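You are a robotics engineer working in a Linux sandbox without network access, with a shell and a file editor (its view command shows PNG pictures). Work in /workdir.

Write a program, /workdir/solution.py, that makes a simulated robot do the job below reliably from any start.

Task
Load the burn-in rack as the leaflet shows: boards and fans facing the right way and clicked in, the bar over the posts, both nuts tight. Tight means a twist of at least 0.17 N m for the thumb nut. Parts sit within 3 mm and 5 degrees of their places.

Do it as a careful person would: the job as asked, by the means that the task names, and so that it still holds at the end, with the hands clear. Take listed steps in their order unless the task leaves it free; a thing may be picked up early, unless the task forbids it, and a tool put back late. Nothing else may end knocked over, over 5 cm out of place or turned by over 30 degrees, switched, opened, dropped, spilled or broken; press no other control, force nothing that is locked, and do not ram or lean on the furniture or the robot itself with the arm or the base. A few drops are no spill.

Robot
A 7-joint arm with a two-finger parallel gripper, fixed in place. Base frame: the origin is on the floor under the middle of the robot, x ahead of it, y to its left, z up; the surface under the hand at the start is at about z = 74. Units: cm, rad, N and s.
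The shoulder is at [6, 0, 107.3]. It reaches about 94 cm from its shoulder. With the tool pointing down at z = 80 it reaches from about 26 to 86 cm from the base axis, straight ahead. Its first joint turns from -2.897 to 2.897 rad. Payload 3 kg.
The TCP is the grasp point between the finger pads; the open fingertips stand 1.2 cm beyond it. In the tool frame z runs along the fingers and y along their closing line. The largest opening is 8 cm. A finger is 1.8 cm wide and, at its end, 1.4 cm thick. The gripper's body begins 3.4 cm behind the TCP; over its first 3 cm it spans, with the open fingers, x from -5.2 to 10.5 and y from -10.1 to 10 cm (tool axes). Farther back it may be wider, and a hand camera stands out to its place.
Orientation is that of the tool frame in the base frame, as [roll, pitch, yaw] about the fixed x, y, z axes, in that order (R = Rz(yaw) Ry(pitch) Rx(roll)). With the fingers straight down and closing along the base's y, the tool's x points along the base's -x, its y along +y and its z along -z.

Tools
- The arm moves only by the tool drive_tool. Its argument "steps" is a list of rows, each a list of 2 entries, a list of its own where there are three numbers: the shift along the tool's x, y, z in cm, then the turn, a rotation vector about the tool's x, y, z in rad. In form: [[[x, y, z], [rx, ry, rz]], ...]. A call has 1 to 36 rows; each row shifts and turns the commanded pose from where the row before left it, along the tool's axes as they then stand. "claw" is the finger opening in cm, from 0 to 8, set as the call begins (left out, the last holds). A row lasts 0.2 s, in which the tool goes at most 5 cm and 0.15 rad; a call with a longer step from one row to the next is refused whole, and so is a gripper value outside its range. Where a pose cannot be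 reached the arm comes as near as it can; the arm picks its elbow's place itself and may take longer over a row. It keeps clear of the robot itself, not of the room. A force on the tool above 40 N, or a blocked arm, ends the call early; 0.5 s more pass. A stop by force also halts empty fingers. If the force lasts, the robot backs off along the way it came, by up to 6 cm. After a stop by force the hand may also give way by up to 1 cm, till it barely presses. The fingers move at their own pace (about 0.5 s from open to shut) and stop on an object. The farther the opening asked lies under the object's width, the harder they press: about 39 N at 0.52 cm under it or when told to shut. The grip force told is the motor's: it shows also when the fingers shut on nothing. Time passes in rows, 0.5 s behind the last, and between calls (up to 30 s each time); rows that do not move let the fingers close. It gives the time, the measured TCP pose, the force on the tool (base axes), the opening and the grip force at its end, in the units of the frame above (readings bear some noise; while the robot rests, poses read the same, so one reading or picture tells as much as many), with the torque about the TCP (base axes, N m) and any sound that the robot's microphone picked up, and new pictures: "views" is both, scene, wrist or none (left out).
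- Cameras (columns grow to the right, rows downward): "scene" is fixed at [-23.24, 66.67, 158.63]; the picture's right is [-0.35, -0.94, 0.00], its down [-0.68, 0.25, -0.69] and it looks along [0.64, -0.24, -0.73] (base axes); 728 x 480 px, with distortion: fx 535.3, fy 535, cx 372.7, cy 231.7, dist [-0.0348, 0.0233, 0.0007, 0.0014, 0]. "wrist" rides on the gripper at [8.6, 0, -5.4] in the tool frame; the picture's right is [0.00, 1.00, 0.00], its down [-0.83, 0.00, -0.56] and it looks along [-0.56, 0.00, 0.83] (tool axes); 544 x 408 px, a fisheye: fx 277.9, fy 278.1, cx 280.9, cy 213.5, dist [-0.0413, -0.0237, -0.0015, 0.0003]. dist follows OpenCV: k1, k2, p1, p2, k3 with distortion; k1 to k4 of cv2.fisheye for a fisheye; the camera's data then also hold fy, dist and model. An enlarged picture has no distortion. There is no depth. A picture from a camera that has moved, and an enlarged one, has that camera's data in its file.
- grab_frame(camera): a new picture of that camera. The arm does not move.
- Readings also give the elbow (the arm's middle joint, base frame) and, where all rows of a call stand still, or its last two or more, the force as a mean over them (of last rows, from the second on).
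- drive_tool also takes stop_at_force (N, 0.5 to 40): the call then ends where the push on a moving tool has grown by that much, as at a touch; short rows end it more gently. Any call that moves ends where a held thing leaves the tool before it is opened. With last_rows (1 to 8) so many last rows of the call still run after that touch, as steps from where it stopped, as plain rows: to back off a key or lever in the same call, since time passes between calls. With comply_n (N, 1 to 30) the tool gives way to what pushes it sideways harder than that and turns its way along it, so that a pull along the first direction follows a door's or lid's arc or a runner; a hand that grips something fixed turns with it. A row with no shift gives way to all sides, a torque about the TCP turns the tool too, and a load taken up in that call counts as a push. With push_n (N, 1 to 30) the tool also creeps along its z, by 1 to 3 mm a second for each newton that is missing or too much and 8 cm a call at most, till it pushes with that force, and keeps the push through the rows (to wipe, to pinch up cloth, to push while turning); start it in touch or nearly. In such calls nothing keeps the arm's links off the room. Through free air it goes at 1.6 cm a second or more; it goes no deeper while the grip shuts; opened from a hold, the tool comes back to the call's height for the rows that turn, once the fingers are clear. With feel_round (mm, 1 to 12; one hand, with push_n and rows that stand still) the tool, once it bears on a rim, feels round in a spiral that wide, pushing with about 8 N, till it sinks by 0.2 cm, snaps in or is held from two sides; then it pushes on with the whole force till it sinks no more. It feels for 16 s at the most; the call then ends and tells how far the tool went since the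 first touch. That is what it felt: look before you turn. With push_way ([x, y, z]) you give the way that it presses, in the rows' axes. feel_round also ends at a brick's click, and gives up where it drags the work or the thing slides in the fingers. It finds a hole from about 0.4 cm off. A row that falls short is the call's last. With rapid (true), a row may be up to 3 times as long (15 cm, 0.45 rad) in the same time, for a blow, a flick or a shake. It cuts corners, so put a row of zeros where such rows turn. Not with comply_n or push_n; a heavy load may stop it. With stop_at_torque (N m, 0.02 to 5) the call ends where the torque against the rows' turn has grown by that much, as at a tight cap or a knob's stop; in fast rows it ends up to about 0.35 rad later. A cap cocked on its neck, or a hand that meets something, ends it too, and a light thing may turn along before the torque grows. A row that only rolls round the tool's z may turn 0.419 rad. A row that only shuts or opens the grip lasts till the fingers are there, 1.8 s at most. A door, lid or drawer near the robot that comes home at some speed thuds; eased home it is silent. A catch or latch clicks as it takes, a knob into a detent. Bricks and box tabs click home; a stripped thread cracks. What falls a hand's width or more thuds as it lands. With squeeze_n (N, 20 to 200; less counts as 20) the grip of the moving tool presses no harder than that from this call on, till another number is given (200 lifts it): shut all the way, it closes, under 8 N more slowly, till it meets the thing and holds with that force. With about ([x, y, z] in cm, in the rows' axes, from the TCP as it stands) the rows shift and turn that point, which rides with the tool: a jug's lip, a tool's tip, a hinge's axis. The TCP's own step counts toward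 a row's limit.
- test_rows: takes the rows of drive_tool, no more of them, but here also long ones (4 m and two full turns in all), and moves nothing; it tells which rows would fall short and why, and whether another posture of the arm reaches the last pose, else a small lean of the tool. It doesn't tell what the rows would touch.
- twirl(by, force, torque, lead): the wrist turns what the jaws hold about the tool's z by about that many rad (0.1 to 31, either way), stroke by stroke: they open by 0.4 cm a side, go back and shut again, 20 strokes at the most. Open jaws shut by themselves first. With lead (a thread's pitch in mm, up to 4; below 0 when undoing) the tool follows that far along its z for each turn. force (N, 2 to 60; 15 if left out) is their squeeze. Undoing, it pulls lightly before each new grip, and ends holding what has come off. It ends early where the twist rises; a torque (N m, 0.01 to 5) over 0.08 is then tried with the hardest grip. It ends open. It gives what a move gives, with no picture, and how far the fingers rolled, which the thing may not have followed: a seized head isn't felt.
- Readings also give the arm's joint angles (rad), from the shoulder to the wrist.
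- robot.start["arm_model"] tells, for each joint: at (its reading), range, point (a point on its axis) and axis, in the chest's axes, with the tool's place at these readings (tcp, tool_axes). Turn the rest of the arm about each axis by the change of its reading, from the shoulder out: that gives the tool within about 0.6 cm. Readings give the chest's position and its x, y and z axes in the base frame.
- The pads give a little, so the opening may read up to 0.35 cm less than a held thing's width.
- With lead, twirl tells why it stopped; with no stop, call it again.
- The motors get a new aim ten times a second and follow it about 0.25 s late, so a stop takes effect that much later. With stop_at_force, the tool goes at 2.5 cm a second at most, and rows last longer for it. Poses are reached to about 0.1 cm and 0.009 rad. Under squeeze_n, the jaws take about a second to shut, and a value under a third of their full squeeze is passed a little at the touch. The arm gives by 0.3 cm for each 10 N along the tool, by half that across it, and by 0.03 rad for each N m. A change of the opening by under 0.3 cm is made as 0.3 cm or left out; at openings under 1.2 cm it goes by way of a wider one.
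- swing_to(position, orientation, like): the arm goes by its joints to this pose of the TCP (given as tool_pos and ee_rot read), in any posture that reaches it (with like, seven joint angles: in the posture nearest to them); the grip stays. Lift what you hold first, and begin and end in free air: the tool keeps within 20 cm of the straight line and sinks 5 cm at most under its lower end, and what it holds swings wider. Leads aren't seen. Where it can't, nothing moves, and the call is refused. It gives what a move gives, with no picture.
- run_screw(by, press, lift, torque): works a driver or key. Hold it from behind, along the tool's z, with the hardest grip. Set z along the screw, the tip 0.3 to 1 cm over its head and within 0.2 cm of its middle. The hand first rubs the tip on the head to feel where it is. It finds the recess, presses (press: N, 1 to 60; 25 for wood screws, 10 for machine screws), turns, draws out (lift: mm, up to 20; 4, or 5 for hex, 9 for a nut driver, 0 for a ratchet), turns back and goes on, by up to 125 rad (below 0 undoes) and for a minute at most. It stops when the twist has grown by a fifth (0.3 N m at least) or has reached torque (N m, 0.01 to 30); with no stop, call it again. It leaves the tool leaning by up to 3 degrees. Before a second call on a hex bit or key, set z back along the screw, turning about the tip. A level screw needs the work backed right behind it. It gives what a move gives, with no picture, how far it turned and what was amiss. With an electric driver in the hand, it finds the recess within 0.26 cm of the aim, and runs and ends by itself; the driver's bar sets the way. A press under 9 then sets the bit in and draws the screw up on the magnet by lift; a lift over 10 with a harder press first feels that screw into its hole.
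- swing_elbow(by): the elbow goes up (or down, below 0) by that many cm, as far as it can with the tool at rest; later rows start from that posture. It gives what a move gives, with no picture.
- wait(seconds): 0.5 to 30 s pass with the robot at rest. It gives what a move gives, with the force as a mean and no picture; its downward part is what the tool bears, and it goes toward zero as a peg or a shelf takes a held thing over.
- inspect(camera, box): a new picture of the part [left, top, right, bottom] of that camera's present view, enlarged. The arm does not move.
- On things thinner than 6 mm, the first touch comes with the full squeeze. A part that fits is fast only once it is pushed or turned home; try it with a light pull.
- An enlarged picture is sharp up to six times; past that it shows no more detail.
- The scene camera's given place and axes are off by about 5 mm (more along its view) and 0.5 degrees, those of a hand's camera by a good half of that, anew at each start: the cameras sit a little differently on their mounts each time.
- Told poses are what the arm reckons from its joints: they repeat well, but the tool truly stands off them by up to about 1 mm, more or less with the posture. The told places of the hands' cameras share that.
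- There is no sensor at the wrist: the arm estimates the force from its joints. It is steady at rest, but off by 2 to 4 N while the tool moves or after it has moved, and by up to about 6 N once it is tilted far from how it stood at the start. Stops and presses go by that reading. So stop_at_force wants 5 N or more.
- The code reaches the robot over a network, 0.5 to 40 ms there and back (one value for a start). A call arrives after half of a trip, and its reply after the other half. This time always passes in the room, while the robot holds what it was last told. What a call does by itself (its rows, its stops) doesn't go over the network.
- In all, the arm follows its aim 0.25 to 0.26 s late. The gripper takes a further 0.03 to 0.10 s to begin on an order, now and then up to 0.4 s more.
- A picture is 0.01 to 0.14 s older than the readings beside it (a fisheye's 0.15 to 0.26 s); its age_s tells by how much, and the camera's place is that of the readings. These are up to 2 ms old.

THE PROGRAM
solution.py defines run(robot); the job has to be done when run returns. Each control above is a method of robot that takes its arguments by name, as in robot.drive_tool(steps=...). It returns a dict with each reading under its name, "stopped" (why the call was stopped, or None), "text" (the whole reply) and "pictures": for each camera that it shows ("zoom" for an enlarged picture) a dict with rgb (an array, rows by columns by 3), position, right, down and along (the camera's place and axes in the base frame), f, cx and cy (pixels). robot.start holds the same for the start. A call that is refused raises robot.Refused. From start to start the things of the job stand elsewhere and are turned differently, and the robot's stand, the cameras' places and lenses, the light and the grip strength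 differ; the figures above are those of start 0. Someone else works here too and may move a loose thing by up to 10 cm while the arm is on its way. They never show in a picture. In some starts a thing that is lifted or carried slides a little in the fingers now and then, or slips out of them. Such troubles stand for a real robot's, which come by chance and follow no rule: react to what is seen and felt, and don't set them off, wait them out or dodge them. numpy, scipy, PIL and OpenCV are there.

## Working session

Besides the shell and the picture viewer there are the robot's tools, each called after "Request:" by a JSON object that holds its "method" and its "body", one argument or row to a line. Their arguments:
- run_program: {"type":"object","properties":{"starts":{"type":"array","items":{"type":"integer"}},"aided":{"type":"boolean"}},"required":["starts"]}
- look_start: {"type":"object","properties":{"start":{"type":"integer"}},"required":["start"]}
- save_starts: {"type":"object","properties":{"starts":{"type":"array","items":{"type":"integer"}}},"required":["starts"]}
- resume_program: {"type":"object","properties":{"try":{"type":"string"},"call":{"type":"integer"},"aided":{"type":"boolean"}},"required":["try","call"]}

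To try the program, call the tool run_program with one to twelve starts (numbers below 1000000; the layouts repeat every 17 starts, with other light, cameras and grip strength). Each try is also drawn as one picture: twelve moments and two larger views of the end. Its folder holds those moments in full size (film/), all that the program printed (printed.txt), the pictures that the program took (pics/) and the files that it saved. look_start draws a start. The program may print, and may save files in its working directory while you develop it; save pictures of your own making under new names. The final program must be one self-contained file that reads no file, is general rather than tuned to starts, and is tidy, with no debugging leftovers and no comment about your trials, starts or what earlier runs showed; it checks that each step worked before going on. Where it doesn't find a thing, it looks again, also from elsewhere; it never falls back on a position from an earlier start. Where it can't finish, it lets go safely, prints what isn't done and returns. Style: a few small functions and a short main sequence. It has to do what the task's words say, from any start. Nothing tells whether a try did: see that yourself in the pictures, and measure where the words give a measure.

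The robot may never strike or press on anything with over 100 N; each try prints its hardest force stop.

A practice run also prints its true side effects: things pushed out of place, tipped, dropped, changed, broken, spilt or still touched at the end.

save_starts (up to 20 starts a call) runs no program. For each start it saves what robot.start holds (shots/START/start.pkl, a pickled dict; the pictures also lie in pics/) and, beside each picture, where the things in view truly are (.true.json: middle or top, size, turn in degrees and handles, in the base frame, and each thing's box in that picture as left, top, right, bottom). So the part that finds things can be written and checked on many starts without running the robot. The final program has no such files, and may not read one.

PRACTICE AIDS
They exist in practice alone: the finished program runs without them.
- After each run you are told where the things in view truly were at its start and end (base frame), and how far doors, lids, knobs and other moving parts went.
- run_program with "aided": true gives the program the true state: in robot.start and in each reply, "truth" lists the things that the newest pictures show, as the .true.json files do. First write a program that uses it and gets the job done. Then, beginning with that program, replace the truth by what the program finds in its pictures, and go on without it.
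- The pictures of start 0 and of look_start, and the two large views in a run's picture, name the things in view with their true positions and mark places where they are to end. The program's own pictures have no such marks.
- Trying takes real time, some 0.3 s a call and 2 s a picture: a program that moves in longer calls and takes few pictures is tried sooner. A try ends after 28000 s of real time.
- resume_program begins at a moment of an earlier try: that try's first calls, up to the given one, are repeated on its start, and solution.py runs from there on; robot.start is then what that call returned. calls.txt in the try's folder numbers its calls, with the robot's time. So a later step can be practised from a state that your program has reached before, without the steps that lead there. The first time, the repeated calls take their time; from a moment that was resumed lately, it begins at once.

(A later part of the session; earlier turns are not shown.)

View /workdir/v/a.png

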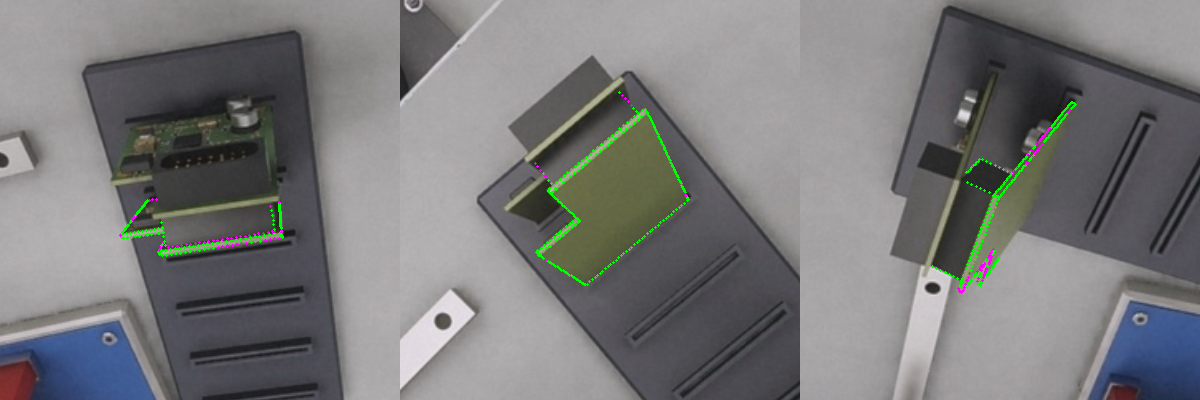

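```bash
cd /workdir && wc -l src/*.py && cat build.sh && cat src/a_geom.py src/b_shapes.py
```

```text
  162 src/a_geom.py
  127 src/b_shapes.py
  274 src/c_vision.py
  167 src/d_arm.py
  172 src/e_world.py
  182 src/f_cell.py
  121 src/g_grasp.py
  320 src/h_job.py
 1525 total
#!/bin/bash
# usage: build.sh [extra files]
cd /workdir; cat src/[a-y]_*.py "$@" > solution.py; python -m pyflakes solution.py 2>/dev/null; python -m py_compile solution.py; wc -l solution.py
from collections import namedtuple
from functools import cached_property, lru_cache
from itertools import product

import cv2
import numpy as np
from scipy.optimize import least_squares
from scipy.spatial import ConvexHull
from scipy.spatial.transform import Rotation


# ------------------------------------------------------------------ poses (4 x 4 matrices, cm)

def pose(p=(0, 0, 0), turn=(0, 0, 0)):
    T = np.eye(4)
    T[:3, :3] = Rotation.from_rotvec(turn).as_matrix()
    T[:3, 3] = p
    return T


def shift(x=0.0, y=0.0, z=0.0):
    return pose((x, y, z))


def rot(axis, degrees):
    return pose(turn=np.radians(degrees) * np.eye(3)["xyz".index(axis)])


def inv(T):
    out = np.eye(4)
    out[:3, :3] = T[:3, :3].T
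    out[:3, 3] = -T[:3, :3].T @ T[:3, 3]
    return out


def apply(T, points):
    return np.asarray(points, float) @ T[:3, :3].T + T[:3, 3]


def rotvec(T):
    return Rotation.from_matrix(T[:3, :3]).as_rotvec()


def norm(v):
    return np.linalg.norm(v, axis=-1)


def heading(v):
    return np.degrees(np.arctan2(v[1], v[0]))


def tilt(T):
    return np.degrees(np.arccos(np.clip(T[2, 2], -1, 1)))


# ------------------------------------------------------------------ shapes made of convex solids

def prism(outline, z0, z1):
    return np.array([(x, y, z) for z in (z0, z1) for x, y in outline], float)


def box(x0, x1, y0, y1, z0, z1):
    return prism([(x0, y0), (x1, y0), (x1, y1), (x0, y1)], z0, z1)


def rod(x, y, radius, z0, z1, sides=20):
    a = np.arange(sides) * 2 * np.pi / sides
    return prism(np.c_[x + radius * np.cos(a), y + radius * np.sin(a)], z0, z1)


def bevelled(x, y, z0, z1, bevel):
    return np.vstack([box(-x, x, bevel - y, y - bevel, z0 + bevel, z1 - bevel),
                      box(bevel - x, x - bevel, -y, y, z0 + bevel, z1 - bevel),
                      box(bevel - x, x - bevel, bevel - y, y - bevel, z0, z1)])


class Shape:
    """A union of convex solids, each given as (corner points, material)."""

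    def __init__(self, solids, spacing=0.3):
        self.solids = solids
        self.corners = np.vstack([points for points, _ in solids])
        self.low, self.high = self.corners.min(0), self.corners.max(0)
        self.middle = (self.low + self.high) / 2
        self.radius = norm(self.corners - self.middle).max()
        planes, materials, edges, self.first, base = [], [], [], [], 0
        for points, material in solids:
            hull = ConvexHull(points)
            faces = hull.equations[np.unique(hull.equations.round(4) + 0.0, axis=0, return_index=True)[1]]
            self.first.append(len(planes))
            planes += list(faces)
            materials += [material] * len(faces)
            for i, corners in enumerate(hull.simplices):
                for k, j in enumerate(hull.neighbors[i]):
                    if j > i and hull.equations[i, :3] @ hull.equations[j, :3] < 0.9999:
                        edges.append((*(np.delete(corners, k) + base), *hull.equations[i, :3], *hull.equations[j, :3]))
            base += len(points)
        self.planes, self.materials = np.float32(planes), np.array(materials)
        edges = np.array(edges)
        ends = edges[:, :2].astype(int)
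        counts = np.ceil(norm(self.corners[ends[:, 1]] - self.corners[ends[:, 0]]) / spacing).astype(int)
        self.ends = np.repeat(ends, counts, 0)
        self.share = np.concatenate([(np.arange(n) + 0.5) / n for n in counts])[:, None]
        a, b = self.corners[self.ends[:, 0]], self.corners[self.ends[:, 1]]
        self.points, self.tangents = a + self.share * (b - a), (b - a) / norm(b - a)[:, None]
        self.sides = np.repeat(edges[:, 2:], counts, 0).reshape(-1, 2, 3)

    def cast(self, origin, rays):
        """For each ray: how far it runs to the shape (inf if it misses), and the face it meets."""
        slope = np.float32(rays) @ self.planes[:, :3].T
        with np.errstate(divide="ignore", invalid="ignore"):
            t = np.float32(-(self.planes[:, :3] @ origin + self.planes[:, 3])) / slope
        entering = np.where(slope < 0, t, -np.inf)
        enter = np.maximum.reduceat(entering, self.first, 1)
        leave = np.minimum.reduceat(np.where(slope >= 0, t, np.inf), self.first, 1)
        depth = np.where((enter < leave) & (enter > 0), enter, np.inf).min(1)
        return depth, (entering == depth[:, None]).argmax(1)

    @cached_property
    def skin(self):
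        """Points strewn over the surface, with their normals and materials."""
        rng, points, faces = np.random.default_rng(0), [], []
        for eye in self.middle + Rotation.random(100, rng).apply((0, 0, 20 * self.radius)):
            rays = self.middle + self.radius * rng.uniform(-1, 1, (60, 3)) - eye
            depth, face = self.cast(eye, rays)
            hit = np.isfinite(depth)
            points += list(eye + rays[hit] * depth[hit, None])
            faces += list(face[hit])
        some = rng.permutation(len(faces))[:160]
        return np.array(points)[some], self.planes[faces, :3][some], self.materials[faces][some]

    def distance(self, points):
        """A lower bound of each point's distance to the shape; below 0 inside it."""
        heights = np.float32(points) @ self.planes[:, :3].T + self.planes[:, 3]
        return np.maximum.reduceat(heights, self.first, 1).min(1)


class Thing:
    def __init__(self, kind, shape, T):
        self.kind, self.shape, self.T = kind, shape, T

    @property
    def middle(self):
        return apply(self.T, self.shape.middle)

    @property
    def corners(self):
        return apply(self.T, self.shape.corners)

    def at(self, T):
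        return Thing(self.kind, self.shape, T)

    def gap(self, other):
        """About how far two things are apart (at most 2); below 0 where they overlap."""
        least, mine, its = 2.0, self.corners, other.corners
        if (mine.min(0) < its.max(0) + least).all() and (its.min(0) < mine.max(0) + least).all():
            for a, b in ((self, other), (other, self)):
                points = apply(inv(b.T) @ a.T, a.shape.points)
                points = points[((points > b.shape.low - least) & (points < b.shape.high + least)).all(1)]
                if len(points):
                    least = min(least, b.shape.distance(points).min())
        return least


# ------------------------------------------------------------------ the parts

BENCH, WHITE, GREY, STEEL, BLACK, SLATE, BLUE, RED, GREEN, LIME, BRASS, YELLOW, BORE = range(13)
COLOURS = np.array([(168, 168, 168), (196, 194, 190), (184, 183, 182), (105, 112, 130), (52, 52, 55), (76, 76, 85),
                    (62, 90, 142), (152, 62, 60), (78, 90, 56), (150, 158, 108), (172, 150, 92), (206, 194, 76),
                    (78, 76, 72)])
GLOSS = np.array([0, 0, 0.1, 0.2, 0.12, 0.05, 0, 0, 0.25, 0, 0.2, 0, 0], np.float32)

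PLATE, POST_TOP, SLOT_FLOOR = 1.36, 10.25, 2.2
POSTS = [(-12.5, 2.1), (12.5, 2.1)]
FAN_POCKETS = [(-4.2, 6.8), (4.2, 6.8)]
SLOTS = [3.0 * (i - 2.5) for i in range(6)]


def keyed(a, b, cut):
    return np.array([(-a, -b), (a, -b), (a, b - cut), (a - cut, b), (-a, b)])


def rack_solids():
    """x runs along the rack, y toward the fans; the origin is on the bench, amid the board slots."""
    solids = [(box(-14.8, 14.8, -4.83, 8.55, 0, 1.15), GREY), (box(-14.6, 14.6, -4.6, 8.38, PLATE - 0.02, PLATE), BLUE)]
    for y in (-3.25, 3.25):
        for rim in ((-9.75, 9.75, y - 0.83, y - 0.69), (-9.75, 9.75, y + 0.69, y + 0.83),
                    (-9.75, -9.6, y - 0.83, y + 0.83), (9.6, 9.75, y - 0.83, y + 0.83)):
            solids.append((box(*rim, 2.06, 2.07), WHITE))
    for x, y in POSTS:
        solids += [(rod(x, y, 0.28, PLATE, POST_TOP - 0.12, 16), STEEL),
                   (rod(x, y, 0.2, POST_TOP - 0.01, POST_TOP, 12), WHITE)]
    for at in FAN_POCKETS:
        outer, inner = keyed(2.47, 1.27, 0.66) + at, keyed(2.29, 1.09, 0.54) + at
        solids += [(prism([outer[i - 1], outer[i], inner[i], inner[i - 1]], PLATE, 2.07), WHITE) for i in range(5)]
    for x in SLOTS:
        jaw = ((0.39, PLATE), (0.39, 2.46), (0.09, SLOT_FLOOR), (0.09, PLATE))
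        solids += [(np.array([(x + s * a, y, z) for y in (-2.2, 2.2) for a, z in jaw]), BLACK) for s in (-1, 1)]
        solids.append((box(x - 0.09, x + 0.09, -2, 2, PLATE, SLOT_FLOOR), BRASS))
    return solids


def guide_solids():
    """The grooves face +y."""
    solids = [(box(-9.5, 9.5, -0.59, 0.15, 0, 4.2), RED)]
    for i in range(7):
        tooth = [(x, y, z) for y in (0.15, 0.59) for z, half in ((0, 0.11), (3.55, 0.11), (4.2, 0.41))
                 for x in (SLOTS[i - 1] + half if i else -9.5, SLOTS[i] - half if i < 6 else 9.5)]
        solids.append((np.array(tooth), RED))
    return solids


def board_solids():
    """The components face +x; the tab with the connector is on the -y side."""
    return [(box(-0.08, 0.08, -2.9, 2.9, 0, 5.99), GREEN), (box(-0.08, 0.08, -2.9, 1, 5.99, 9.19), GREEN),
            (box(-0.08, 0.08, 1, 2.9, 5.99, 6), LIME), (box(-0.08, 0.08, -2.9, 1, 9.19, 9.2), LIME),
            (box(0.08, 1.28, -2.7, 0.8, 7.2, 8.9), BLACK)]


def fan_solids():
    """The arrow points to -y, where the hub's label is."""
    return [(box(-3, 3, -1.24, 1.24, 0.75, 6.72), BLACK), (prism(keyed(2.2, 1, 0.5), 0, 0.75), BLACK),
            (prism([(0, -1), (1.31, 0.81), (-1.31, 0.81)], 6.72, 6.75), YELLOW),
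            (rod(0, 3.8, 1, -1.26, -1.24)[:, [0, 2, 1]], GREY)]


def bar_solids():
    solids = [(box(-13.75, 13.75, -0.8, 0.8, 0, 0.8), GREY), (bevelled(4, 0.6, 4, 5.6, 0.3), SLATE)]
    for x, _ in POSTS:
        solids += [(rod(x, 0, 0.38, -0.003, 0.803, 16), BORE), (rod(np.sign(x) * 3, 0, 0.39, 0.8, 4, 16), GREY)]
    return solids


def leaflet_solids():
    """A leaning sheet with its darkest pictures."""
    lean = shift(y=-9.6, z=0.14) @ rot("x", 63)
    solids = [(box(-21, 21, 0, 29.7, -0.3, 0), WHITE), (box(7.7, 19.9, 1.9, 7.3, 0, 0.01), BLUE),
              (prism([(-18.6, 22.7), (-10.9, 18.9), (-7.9, 21), (-15.5, 24.9)], 0, 0.01), BLUE),
              (prism([(-3, 23), (1, 20.8), (2.3, 22.4), (-1.7, 24.5)], 0, 0.01), RED),
              (prism([(-4.9, 5), (2.7, 1.2), (5.4, 3.3), (3, 6), (-2.7, 8.2)], 0, 0.01), SLATE)]
    return [(apply(lean, points), material) for points, material in solids]


MAGAZINE_SLOTS = [shift(x=7.83 - 3.3 * i, z=0.8) @ rot("y", 4) for i in range(6)]


def magazine_solids(loaded):
    solids = [(bevelled(10.5, 4.5, 0, 0.8, 0.2), SLATE)]
    for slot in MAGAZINE_SLOTS:
        solids.append((box(-0.35, 0.35, -3.2, 3.2, 0.8, 1.4) + (slot[0, 3], 0, 0), BLACK))
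        solids += [(apply(slot, points), material) for points, material in board_solids() if loaded]
    return solids


SHAPES = {
    "rack": Shape(rack_solids()),
    "leaflet": Shape(leaflet_solids(), 0.8),
    "holder": Shape([(bevelled(10, 6.5, 0, 0.8, 0.2), SLATE)]),
    "magazine": Shape(magazine_solids(False)),
    "full magazine": Shape(magazine_solids(True)),
    "guide": Shape(guide_solids(), 0.2),
    "board": Shape(board_solids(), 0.15),
    "fan": Shape(fan_solids(), 0.15),
    "sleeve": Shape([(rod(0, 0, 0.7, 0, 6.9, 32), WHITE), (rod(0, 0, 0.35, -0.003, 6.903), BORE)], 0.15),
    "bar": Shape(bar_solids(), 0.2),
    "nut": Shape([(rod(0, 0, 1.21, 0.5, 1.5, 32), BRASS), (rod(0, 0, 0.7, 0, 0.5), BRASS),
                  (rod(0, 0, 0.31, -0.003, 1.503), BLACK)], 0.12),
}
WRIST = Shape([(bevelled(7, 7, -7, 7, 3.5), WHITE)], 1)


@lru_cache(None)
def hand_shape(opening):
    """The gripper in the tool frame: fingers, body, camera, the box behind it and the last link."""
    solids = []
    for side in (-1, 1):
        shank = np.vstack([box(-0.95, 0.95, 0.6, 1.6, -0.6, -0.5), box(-1.05, 1.05, 1.3, 2.65, -3.4, -2.2)])
        solids += [((points + (0, opening / 2, 0)) * (1, side, 1), BLACK)
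                   for points in (box(-0.9, 0.9, 0, 1.4, -0.75, 1.2), shank)]
    solids += [(np.vstack([box(-2.1, 2.1, -10.1, 10.1, -3.5, -3.4), box(-3.2, 3.2, -10.5, 10.5, -12, -10)]), WHITE),
               (box(7.3, 11.4, -1.4, 1.4, -8.6, -4.4), BLACK), (box(3, 8, -0.7, 0.7, -11, -6.5), BLACK),
               (box(-5.3, -3, -1.6, 1.6, -10.6, -5.2), BLACK), (rod(0, 0, 6, -28, -12, 10), WHITE)]
    return Shape(solids, 0.5)


@lru_cache(None)
def blind_shape(opening):
    """What the gripper hides from its own camera."""
    return Shape([solid for i, solid in enumerate(hand_shape(opening).solids) if i < 5], 5)
```

```bash
cd /workdir && cat src/c_vision.py src/d_arm.py
```

```text
# ------------------------------------------------------------------ fitting shapes to pictures

def tone(rgb):
    """Colours as two hue ratios and a brightness, so that light and shade count little."""
    r, g, b = np.moveaxis(np.log(np.asarray(rgb, np.float32) + 16), -1, 0)
    return np.stack([1.5 * (r - g), 1.5 * (g - b), (r + g + b) / 3], -1)


TONES = tone(COLOURS)
DISTINCT = ((norm(TONES[:, None] - TONES) / 0.8) ** 2).clip(0.1, 1)


def misfit(rgb):
    """How badly each colour suits each material, whose hue may be paler or stronger than usual."""
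    tones = tone(rgb).reshape(-1, 1, 3)
    hue, usual = tones[..., :2], np.float32(TONES[:, :2])
    strength = ((hue * usual).sum(-1) / ((usual ** 2).sum(-1) + 1e-6)).clip(0.45, 1.9)[..., None]
    off_hue = ((hue - strength * usual) ** 2).sum(-1) / (0.1 + 0.08 * norm(usual)) ** 2
    return np.minimum((off_hue + ((tones[..., 2] - TONES[:, 2]) / (0.25 + GLOSS)) ** 2) / 2, 4.0)


class View:
    """An undistorted picture, the pose of its camera, and the hand as far as it stands in the way."""

    def __init__(self, rgb, f, centre, T, blind=()):
        self.rgb, self.f, self.centre, self.T, self.blind = rgb, f, np.array(centre, float), T, list(blind)
        self.size = np.array(rgb.shape[1::-1])

    @cached_property
    def light(self):
        return cv2.GaussianBlur((np.float32(self.rgb) / 255) ** 2.2, (0, 0), 0.8)

    @cached_property
    def misfit(self):
        return misfit(self.rgb)

    @cached_property
    def small(self):
        return self.scaled(np.zeros(2), 260 / self.size[0], 260 * self.size // self.size[0])

    def scaled(self, corner, k, size):
        soft = cv2.GaussianBlur(self.rgb, (0, 0), max(0.4 / k, 0.3))
        rgb = cv2.warpAffine(soft, np.c_[k * np.eye(2), -k * corner], size)
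        return View(rgb, k * self.f, k * (self.centre - corner), self.T, self.blind)

    def crop(self, point, radius, count):
        """A view of count by count pixels of what lies within the radius of the point."""
        half = self.f * radius / max((point - self.T[:3, 3]) @ self.T[:3, 2], radius)
        return self.scaled(self.project(point) - half, count / (2 * half), (count, count))

    @property
    def grid(self):
        return np.mgrid[:self.size[1], :self.size[0]][::-1].reshape(2, -1).T

    def project(self, points):
        local = apply(inv(self.T), points)
        return self.centre + self.f * local[..., :2] / np.maximum(local[..., 2:], 0.5)

    def rays(self, pixels):
        flat = (np.asarray(pixels, float) - self.centre) / self.f
        rays = np.concatenate([flat, np.ones_like(flat[..., :1])], -1) @ self.T[:3, :3].T
        return rays / norm(rays)[..., None]

    def on_level(self, pixels, z):
        rays = self.rays(pixels)
        return self.T[:3, 3] + rays * ((z - self.T[2, 3]) / np.minimum(rays[..., 2:], -1e-3))

    def shows(self, pixels, margin=3):
        return ((pixels > margin) & (pixels < self.size - 1 - margin)).all(-1)

    def sample(self, pixels):
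        pixels = np.float32(pixels)
        return cv2.remap(self.light, pixels[..., 0], pixels[..., 1], cv2.INTER_LINEAR, borderMode=cv2.BORDER_REPLICATE)

    def trace(self, pixels, things):
        """What each pixel would show: the thing's index (-1: none), its depth, face normal and material."""
        rays, eye = self.rays(pixels), self.T[:3, 3]
        index, depth = np.full(len(rays), -1), np.full(len(rays), np.inf)
        normals, materials = np.zeros((len(rays), 3)), np.full(len(rays), BENCH)
        for i, thing in enumerate(things):
            near = np.flatnonzero(norm(np.cross(rays, thing.middle - eye)) < thing.shape.radius)
            if len(near):
                R = thing.T[:3, :3]
                found, face = thing.shape.cast(apply(inv(thing.T), eye), rays[near] @ R)
                nearer = found < depth[near]
                near, face = near[nearer], face[nearer]
                index[near], depth[near] = i, found[nearer]
                normals[near], materials[near] = thing.shape.planes[face, :3] @ R.T, thing.shape.materials[face]
        return index, depth, normals, materials


class Outline:
    """The edges of a thing that a view should show, and how strongly it shows edges across them."""

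    def __init__(self, view, thing, others, reach, most=700):
        shape, eye = thing.shape, view.T[:3, 3]
        facing = np.einsum("nij,nj->ni", shape.sides, apply(inv(thing.T), eye) - shape.points) > 0
        sharp = np.einsum("ni,ni->n", shape.sides[:, 0], shape.sides[:, 1]) < 0.85
        points = apply(thing.T, shape.points)
        pixels = view.project(points)
        along = view.project(points + 0.1 * shape.tangents @ thing.T[:3, :3].T) - pixels
        distance = norm(points - eye)
        keep = np.where(sharp, facing.any(1), facing[:, 0] != facing[:, 1]) & view.shows(pixels)
        keep = np.flatnonzero(keep & (norm(along) > 0.015 * view.f / distance) & ((points - eye) @ view.T[:3, 2] > 1))
        keep = keep[::len(keep) // (3 * most) + 1]
        along = along[keep] / norm(along[keep])[:, None]
        across, things = along[:, ::-1] * (1, -1), [thing] + list(others) + view.blind
        a, b = (view.trace(pixels[keep] + side * across, things) for side in (-0.8, 0.8))
        contrast, doubt = TONES[b[3]] - TONES[a[3]], 2 * (GLOSS[a[3]] + GLOSS[b[3]])
        contrast[:, 2] -= contrast[:, 2].clip(-doubt, doubt)
        with np.errstate(invalid="ignore"):
            step = ~(abs(a[1] - b[1]) < 0.5)
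        visible = (np.minimum(a[1], b[1]) > distance[keep] - np.where(sharp[keep], 0.3, 0.8)) & ((a[0] == 0) | (b[0] == 0))
        visible &= step | (a[3] != b[3]) | (norm(a[2] - b[2]) > 0.55)
        visible &= np.maximum(a[0], b[0]) <= len(others)
        pick = np.flatnonzero(visible)
        pick = pick[np.linspace(0, len(pick) - 1, min(most, len(pick))).astype(int)]
        self.view, self.index = view, keep[pick]
        self.pixels, self.across, contrast = pixels[self.index], across[pick], contrast[pick]
        self.signed = norm(contrast) > 0.45
        self.weight = np.where(self.signed, 1.0, 0.5)
        self.scale = view.f / norm(thing.middle - eye)
        self.half = int(np.ceil(reach * self.scale)) + 5
        if len(pick):
            offsets = np.arange(-self.half - 1, self.half + 2)[None, :, None]
            line = self.pixels[:, None] + offsets * self.across[:, None]
            light = sum(view.sample(line + k * along[pick, None]) for k in (-2.4, -1.2, 0, 1.2, 2.4)) / 5
            tones = tone(255 * light ** (1 / 2.2))
            self.slope, change = light[:, 2:] - light[:, :-2], tones[:, 2:] - tones[:, :-2]
            expected = np.einsum("nkc,nc->nk", change, contrast / (norm(contrast)[:, None] + 1e-6))
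            glare = np.maximum(light[:, 2:], light[:, :-2]).min(2) > 0.62
            self.response = np.where(self.signed[:, None] & ~glare, np.maximum(expected, 0), norm(change))

    def jacobian(self, thing, frame):
        """Pixels across each edge for a unit shift along, or turn about, each axis of the frame."""
        points, axes = apply(thing.T, thing.shape.points[self.index]), frame[:3, :3].T
        moves = [np.broadcast_to(axis, points.shape) for axis in axes]
        moves += [np.cross(axis, points - frame[:3, 3]) for axis in axes]
        here = self.view.project(points)
        return np.stack([((self.view.project(points + 1e-4 * m) - here) * self.across).sum(1) for m in moves], 1) / 1e-4

    def peaks(self, width):
        """Each edge's offset to the best match near it, in pixels, and how clear that match is (0 to 1)."""
        r, rows = self.response[:, 3:-3], np.arange(len(self.response))
        top = (r >= self.response[:, 2:-4]) & (r > self.response[:, 4:-2]) & (r > 0.025)
        clear = top * r / (r + 0.08)
        k = (clear * np.exp(-0.5 * (np.arange(3 - self.half, self.half - 2) / width) ** 2)).argmax(1)
        near = np.einsum("nkc,nc->nk", self.slope[rows[:, None], k[:, None] + np.arange(7)], self.slope[rows, k + 3])
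        j = near[:, 1:6].argmax(1)
        before, at, after = near[rows, j], near[rows, j + 1], near[rows, j + 2]
        fine = 0.5 * (before - after) / np.minimum(before - 2 * at + after, -1e-12)
        return k + j + 1 - self.half + fine.clip(-0.5, 0.5), clear[rows, k]


def moved(T, frame, step):
    return frame @ pose(step[:3], step[3:]) @ inv(frame) @ T


def search_step(outlines, jacobians, spread, rng):
    """The move within about two spreads that lays most edges on edges of the pictures."""
    J, weight = np.vstack(jacobians), np.concatenate([o.weight for o in outlines])
    half = max(o.half for o in outlines)
    clear = np.vstack([np.pad(o.response / (o.response + 0.12), ((0, 0), (half - o.half + 1,) * 2)) for o in outlines])
    rows = np.unique(np.linspace(0, len(J) - 1, 260).astype(int))
    J, weight, clear = np.float32(J[rows]), weight[rows], np.float32(clear[rows])
    best = np.zeros((1, 6))
    for width in (1, 0.4, 0.16, 0.06):
        blur = max(0.7, 0.25 * width * np.median(norm(J * spread)))
        soft = cv2.GaussianBlur(cv2.dilate(clear, np.ones((1, int(blur) * 2 + 1))), (0, 1), blur)
        steps = np.vstack([best, best[rng.integers(len(best), size=1200)] + rng.normal(size=(1200, 6)) * spread * width])
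        columns = np.rint(np.float32(steps) @ J.T + half + 1).astype(int).clip(0, 2 * half + 2)
        merit = soft[np.arange(len(J)), columns] @ weight / weight.sum() - 0.002 * ((steps / spread) ** 2).sum(1)
        best = steps[np.argsort(-merit)[:12]]
    return best[0]


def fit(thing, views, others, spread, axes=None, pivot=None, search=True):
    """Move the thing onto its edges in the views; returns the share of its edges that then match.

    spread: how far it may be off along (cm) and about (degrees) the axes, which pass through the pivot.
    """
    spread = np.r_[spread[:3], np.radians(spread[3:])]
    frame = np.eye(4) if axes is None else axes.copy()
    frame[:3, 3] = thing.middle if pivot is None else pivot
    reach = 2 * (spread[:3].max() + 0.7 * thing.shape.radius * spread[3:].max())
    rng, total, share = np.random.default_rng(0), np.zeros(6), 0.0
    for stage in ([1.0, 0.3] if search else []) + [-3.0, -2.0, -1.5]:
        outlines = [Outline(v, thing, others, reach * stage if stage > 0 else 0.2) for v in views]
        outlines = [o for o in outlines if len(o.index) > 3]
        if sum(len(o.index) for o in outlines) < 15:
            return 0.0
        jacobians = [o.jacobian(thing, frame) for o in outlines]
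        if stage > 0:
            step = search_step(outlines, jacobians, spread * stage, rng)
        else:
            offset, clear = np.hstack([o.peaks(-stage) for o in outlines])
            J, weight = np.vstack(jacobians), np.concatenate([o.weight for o in outlines])
            step = np.zeros(6)
            for _ in range(5):
                w = 0.5 * weight * clear / (1 + ((offset - J @ step) / (-0.4 * stage)) ** 2) ** 2
                step = np.linalg.solve(J.T @ (w[:, None] * J) + np.diag(spread ** -2.0),
                                       J.T @ (w * offset) - total / spread ** 2)
            share = weight @ ((abs(offset - J @ step) < 1.3) & (clear > 0.3)) / weight.sum()
        thing.T, total = moved(thing.T, frame, step), total + step
    return share


# ------------------------------------------------------------------ finding things by their colours

class Evidence:
    """How much better each material explains each pixel of a view than what is known to be there."""

    def __init__(self, view, known):
        self.view, costs = view, view.misfit
        index, self.depth, _, self.material = view.trace(view.grid, list(known) + view.blind)
        self.seen = (index < len(known)) & view.rgb.reshape(-1, 3).any(1)
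        expected = np.minimum(costs[np.arange(len(costs)), self.material], 3.0)
        self.gain = np.float32(((expected[:, None] - costs) / 2).clip(-1, 1) - 0.05) * self.seen[:, None]

    def at(self, points, material):
        """For a grid of points: the material's gain there, and whether the view shows them."""
        pixels = np.float32(self.view.project(points))
        layers = np.float32(np.c_[self.gain[:, material].clip(0), self.seen, self.depth.clip(0, 999)])
        found = cv2.remap(layers.reshape(*self.view.size[::-1], 3), pixels[..., 0], pixels[..., 1], cv2.INTER_NEAREST)
        return found[..., :2] * (found[..., 2:] > norm(points - self.view.T[:3, 3])[..., None] - 1.5)

    def of(self, thing):
        """The gain of the pixels that the thing would cover, less that of a margin round it, and their number."""
        index, depth, _, material = self.view.trace(self.view.grid, [thing])
        covered = (index == 0) & self.seen & (depth < self.depth + 0.3)
        outline = np.uint8(index == 0).reshape(self.view.size[::-1])
        margin = (cv2.dilate(outline, np.ones((9, 9))) > cv2.dilate(outline, np.ones((3, 3)))).ravel() & self.seen
        mine = material[covered]
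        spill = self.gain[margin].clip(0).sum(0) / (margin.sum() + 1)
        weight = DISTINCT[mine, self.material[covered]]
        return weight @ (self.gain[covered, mine] - spill[mine]), weight.sum()

    def support(self, points, normals, materials):
        """The mean gain of each row of surface points, as far as they face the camera and are not hidden."""
        view, rays = self.view, points - self.view.T[:3, 3]
        pixels, distance = np.rint(view.project(points)).astype(int), norm(rays)
        index = view.shows(pixels, 0) * (pixels @ (1, view.size[0]))
        facing = (-(rays * normals).sum(-1) / distance).clip(0)
        return (facing * (index > 0) * (distance < self.depth[index] + 0.3) * self.gain[index, materials]).mean(-1)

    def best_place(self, thing):
        """The short level shift of the thing that gains most, as (gain in square cm, shifted thing)."""
        view, middle = self.view, thing.middle
        pixels = view.project(thing.corners)
        low, high = np.floor(pixels.min(0)).astype(int) - 3, np.ceil(pixels.max(0)).astype(int) + 3
        patch = np.mgrid[low[1]:high[1] + 1, low[0]:high[0] + 1][::-1]
        index, _, _, material = view.trace(patch.reshape(2, -1).T, [thing])
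        material = np.where(index == 0, material, -1).reshape(patch.shape[1:])
        anchor, total = (low + high) // 2, np.zeros(view.size[::-1], np.float32)
        for m in np.unique(material)[1:]:
            gain, mask = self.gain[:, m].reshape(total.shape), np.float32(material == m)
            margin = cv2.dilate(mask, np.ones((7, 7))) * (material < 0)
            for layer, weights in ((gain, mask), (gain.clip(0), -margin * mask.sum() / (margin.sum() + 1))):
                total += cv2.filter2D(layer, -1, weights, anchor=(anchor - low).tolist(), borderType=cv2.BORDER_CONSTANT)
        pixel = norm(middle - view.T[:3, 3]) / view.f
        near = norm(view.grid - anchor) * pixel < 2 + 0.35 * thing.shape.radius
        _, gain, _, best = cv2.minMaxLoc(total, np.uint8(near).reshape(total.shape))
        step = view.on_level(view.project(middle) + best - anchor, middle[2]) - middle
        return gain * pixel ** 2, thing.at(pose(step) @ thing.T)


def likeness(thing, views, known):
    """How well the thing's colours show where it should stand: 1 at best, below 0 if it isn't there."""
    sums = [Evidence(view.crop(thing.middle, 1.2 * thing.shape.radius, 56), known).of(thing) for view in views
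            if view.shows(view.project(thing.middle))]
    gain, count = np.sum(sums + [(0, 5)], 0)
    return gain / count


# ------------------------------------------------------------------ the arm and its cameras

BENCH_Z = 74.0
DOWN = rot("y", 180)
STILL = [[[0, 0, 0], [0, 0, 0]]]


class Trouble(Exception):
    """A step did not work."""


def line(A, B, stride):
    """Poses from A straight to B, at most a stride apart."""
    step = inv(A) @ B
    count = int(max(norm(step[:3, 3]) / stride, norm(rotvec(step)) / min(0.1, 0.1 * stride))) + 1
    return [A @ pose(step[:3, 3] * k, rotvec(step) * k) for k in np.arange(1, count + 1) / count]


def camera_pose(picture):
    T = pose(picture["position"])
    T[:3, :3] = Rotation.from_matrix(np.c_[picture["right"], picture["down"], picture["along"]]).as_matrix()
    return T


def balanced(rgb, gain):
    return np.uint8((rgb * gain).clip(1, 255))


def white_balance(rgb):
    """The gain that gives the bench, the commonest light grey in a picture, its usual colour."""
    colours = rgb.reshape(-1, 3)[::7]
    tones = tone(colours)
    grey = (abs(tones[:, :2]) < 0.25).all(1) & (tones[:, 2] > np.percentile(tones[:, 2], 90) - 0.6)
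    return COLOURS[BENCH] / np.median(colours[grey], 0)


class Arm:
    def __init__(self, robot):
        self.robot, self.model = robot, {key: np.array(value) for key, value in robot.start["arm_model"].items()}
        self.chest = np.array(robot.start["chest position"])
        self.shoulder = self.chest + self.model["point"][0]
        self.clicks = 0
        self.note(robot.start)
        self.lens = robot.start["pictures"]["wrist"]
        self.mount, self.mount_error, self.gain = inv(self.T) @ camera_pose(self.lens), np.eye(4), None

    def note(self, reply):
        self.T = pose(reply["tool_pos"], Rotation.from_euler("xyz", reply["ee_rot"]).as_rotvec())
        self.opening, self.force, self.twist = reply["opening"], np.array(reply["force"]), reply["moment"][2]
        self.stopped, self.joints = reply["stopped"], reply["joint angles"]
        self.clicks += "snap" in str(reply.get("heard"))
        if abs(self.joints[2]) > 0.7: trace("joints", self.joints, self.T[:3, 3])  #D
        return reply

    def polar(self, T):
        """A pose as bearing, radius and height about the shoulder, the tool's lean (two numbers) and its spin."""
        offset = T[:3, 3] - self.shoulder
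        local = rot("z", -heading(offset)) @ T @ DOWN
        axis = np.cross((0, 0, 1), local[:3, 2])
        lean = axis / max(norm(axis), 1e-9) * np.radians(tilt(local))
        spin = (heading((pose(turn=-lean) @ local)[:3, 0]) + 135) % 360 - 135
        return np.array([heading(offset), norm(offset[:2]), offset[2], *lean[:2], spin])

    def from_polar(self, values):
        bearing, radius, height, lean_x, lean_y, spin = values
        return (pose(self.shoulder) @ rot("z", bearing) @ pose((radius, 0, height), (lean_x, lean_y, 0))
                @ rot("z", spin) @ DOWN)

    def arc(self, A, B, stride):
        """Poses from A round the robot to B, the way that the last joint can go."""
        a, b = self.polar(A), self.polar(B)
        travel = norm(np.r_[np.radians(b[0] - a[0]) * max(a[1], b[1]), (b - a)[1:3]])
        turn = np.radians(abs(b[0] - a[0] + b[5] - a[5])) + norm((b - a)[3:5])
        count = int(1.5 * max(travel / stride, turn / 0.13)) + 1
        return [self.from_polar(a + (b - a) * k * k * (3 - 2 * k)) for k in np.arange(1, count + 1) / count]

    def kinematics(self, joints):
        """For rows of joint angles: the tool's axes and place, and each joint's axis and place."""
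        model, R, p = self.model, np.eye(3), np.zeros((len(joints), 3))
        axes, points = np.zeros((2, len(joints), 7, 3))
        for i in range(7):
            axes[:, i], points[:, i] = R @ model["axis"][i], R @ model["point"][i] + p
            turn = Rotation.from_rotvec(axes[:, i] * (joints[:, i, None] - model["at"][i])).as_matrix()
            R, p = turn @ R, np.einsum("nij,nj->ni", turn, p - points[:, i]) + points[:, i]
        return R @ model["tool_axes"].T, R @ model["tcp"] + p + self.chest, axes, points + self.chest

    def reaches(self, poses, reserve=0.15):
        """Which poses the arm reaches, elbow up and this far off its limits, and where its wrist then is."""
        poses, low, high = np.array(poses), *(self.model["range"].T + [[0.03], [-0.03]])
        low[[2, 3, 4, 5]], high[[2, 4]] = (-0.65, 0.57, -1.75, -0.5), (0.65, 1.75)
        low, high = low + reserve, high - reserve
        joints = np.array([(np.radians(v[0]), 0.3, 0, 1.7, 0, 1.1, -np.radians(v[5])) for v in map(self.polar, poses)])
        for _ in range(25):
            R, p, axes, points = self.kinematics(joints)
            error = np.c_[(poses[:, :3, 3] - p) / 30, Rotation.from_matrix(poses[:, :3, :3] @ R.swapaxes(1, 2)).as_rotvec()]
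            J = np.concatenate([np.cross(axes, p[:, None] - points) / 30, axes], 2) * np.array([1, 1, 0.3, 1, 1, 1, 1])[:, None]
            step = (J @ np.linalg.solve(J.swapaxes(1, 2) @ J + 0.002 * np.eye(6), error[..., None]))[..., 0]
            joints = (joints + step.clip(-0.4, 0.4) * (1, 1, 0.3, 1, 1, 1, 1)).clip(low, high)
        return norm(error) < 0.004, points[:, 5]

    def follow(self, poses, rest=2, **options):
        """Drives through the poses, one a row; says whether it went all the way."""
        steps = [inv(A) @ B for A, B in zip([self.T] + poses, poses)]
        rows = [[step[:3, 3].tolist(), rotvec(step).tolist()] for step in steps] + STILL * rest
        for i in range(0, len(rows), 36):
            self.note(self.robot.drive_tool(steps=rows[i:i + 36], **options))
            if self.stopped:
                return False
        return True

    def go(self, poses):
        """Drives through the poses in free air, then brings the elbow back to the top."""
        if not self.follow(poses, 3):
            raise Trouble(self.stopped)
        if 0.3 < abs(self.joints[2]) < 1.5:
            self.note(self.robot.swing_elbow(by=20))

    def unwind(self):
        """Swings into the usual posture at the present pose."""
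        bearing, *_, spin = np.radians(self.polar(self.T))
        self.note(self.robot.swing_to(position=self.T[:3, 3].tolist(), like=[bearing, -0.2, 0, 2.2, 0, 1, -spin],
                                      orientation=Rotation.from_matrix(self.T[:3, :3]).as_euler("xyz").tolist()))

    def come_to_rest(self):
        for _ in range(8):
            before = self.T
            self.follow([], 1)
            if norm((self.T - before)[:3, 3]) < 0.025:
                break

    def settle(self, T, within=0.025):
        for _ in range(5):
            error = inv(self.T) @ T
            if norm(error[:3, 3]) + 8 * norm(rotvec(error)) < 2 * within:
                break
            self.follow(line(self.T, T, 0.5))

    def grip(self, opening, **options):
        self.follow([], 4, claw=float(opening), **options)

    def look(self, point, radius):
        """An enlarged picture, by the hand's camera, of what lies within the radius of the point."""
        self.come_to_rest()
        local = apply(inv(self.T @ self.mount), point)
        off_axis = np.arctan2(norm(local[:2]), local[2])
        middle = (self.lens["cx"], self.lens["cy"]) + self.lens["f"] * off_axis * local[:2] / (norm(local[:2]) + 1e-9)
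        size = np.array(self.lens["rgb"].shape[1::-1]) - 1
        half = np.clip(self.lens["f"] * np.arctan(1.41 * radius / norm(local)) / 1.43, 35, 200)
        middle = middle.clip(half, size - half)
        picture = self.robot.inspect(camera="wrist", box=[*(middle - half), *(middle + half)])["pictures"]["zoom"]
        if self.gain is None:
            self.gain = white_balance(picture["rgb"])
        hand = Thing("hand", blind_shape(round(self.opening, 1)), self.T)
        view = View(balanced(picture["rgb"], self.gain), picture["f"], (picture["cx"], picture["cy"]),
                    camera_pose(picture) @ self.mount_error, [hand])
        keep_view(view, self)  #D
        return view

    def look_from_outside(self):
        picture = self.robot.grab_frame(camera="scene")["pictures"]["scene"]
        f, centre = picture["f"], (picture["cx"], picture["cy"])
        lens = np.array([[f, 0, centre[0]], [0, picture.get("fy", f), centre[1]], [0, 0, 1]])
        plain = np.array([[f, 0, centre[0]], [0, f, centre[1]], [0, 0, 1]])
        rgb = cv2.undistort(picture["rgb"], lens, np.array(picture.get("dist", np.zeros(5))), None, plain)
        return View(balanced(rgb, white_balance(rgb)), f, centre, camera_pose(picture))
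```

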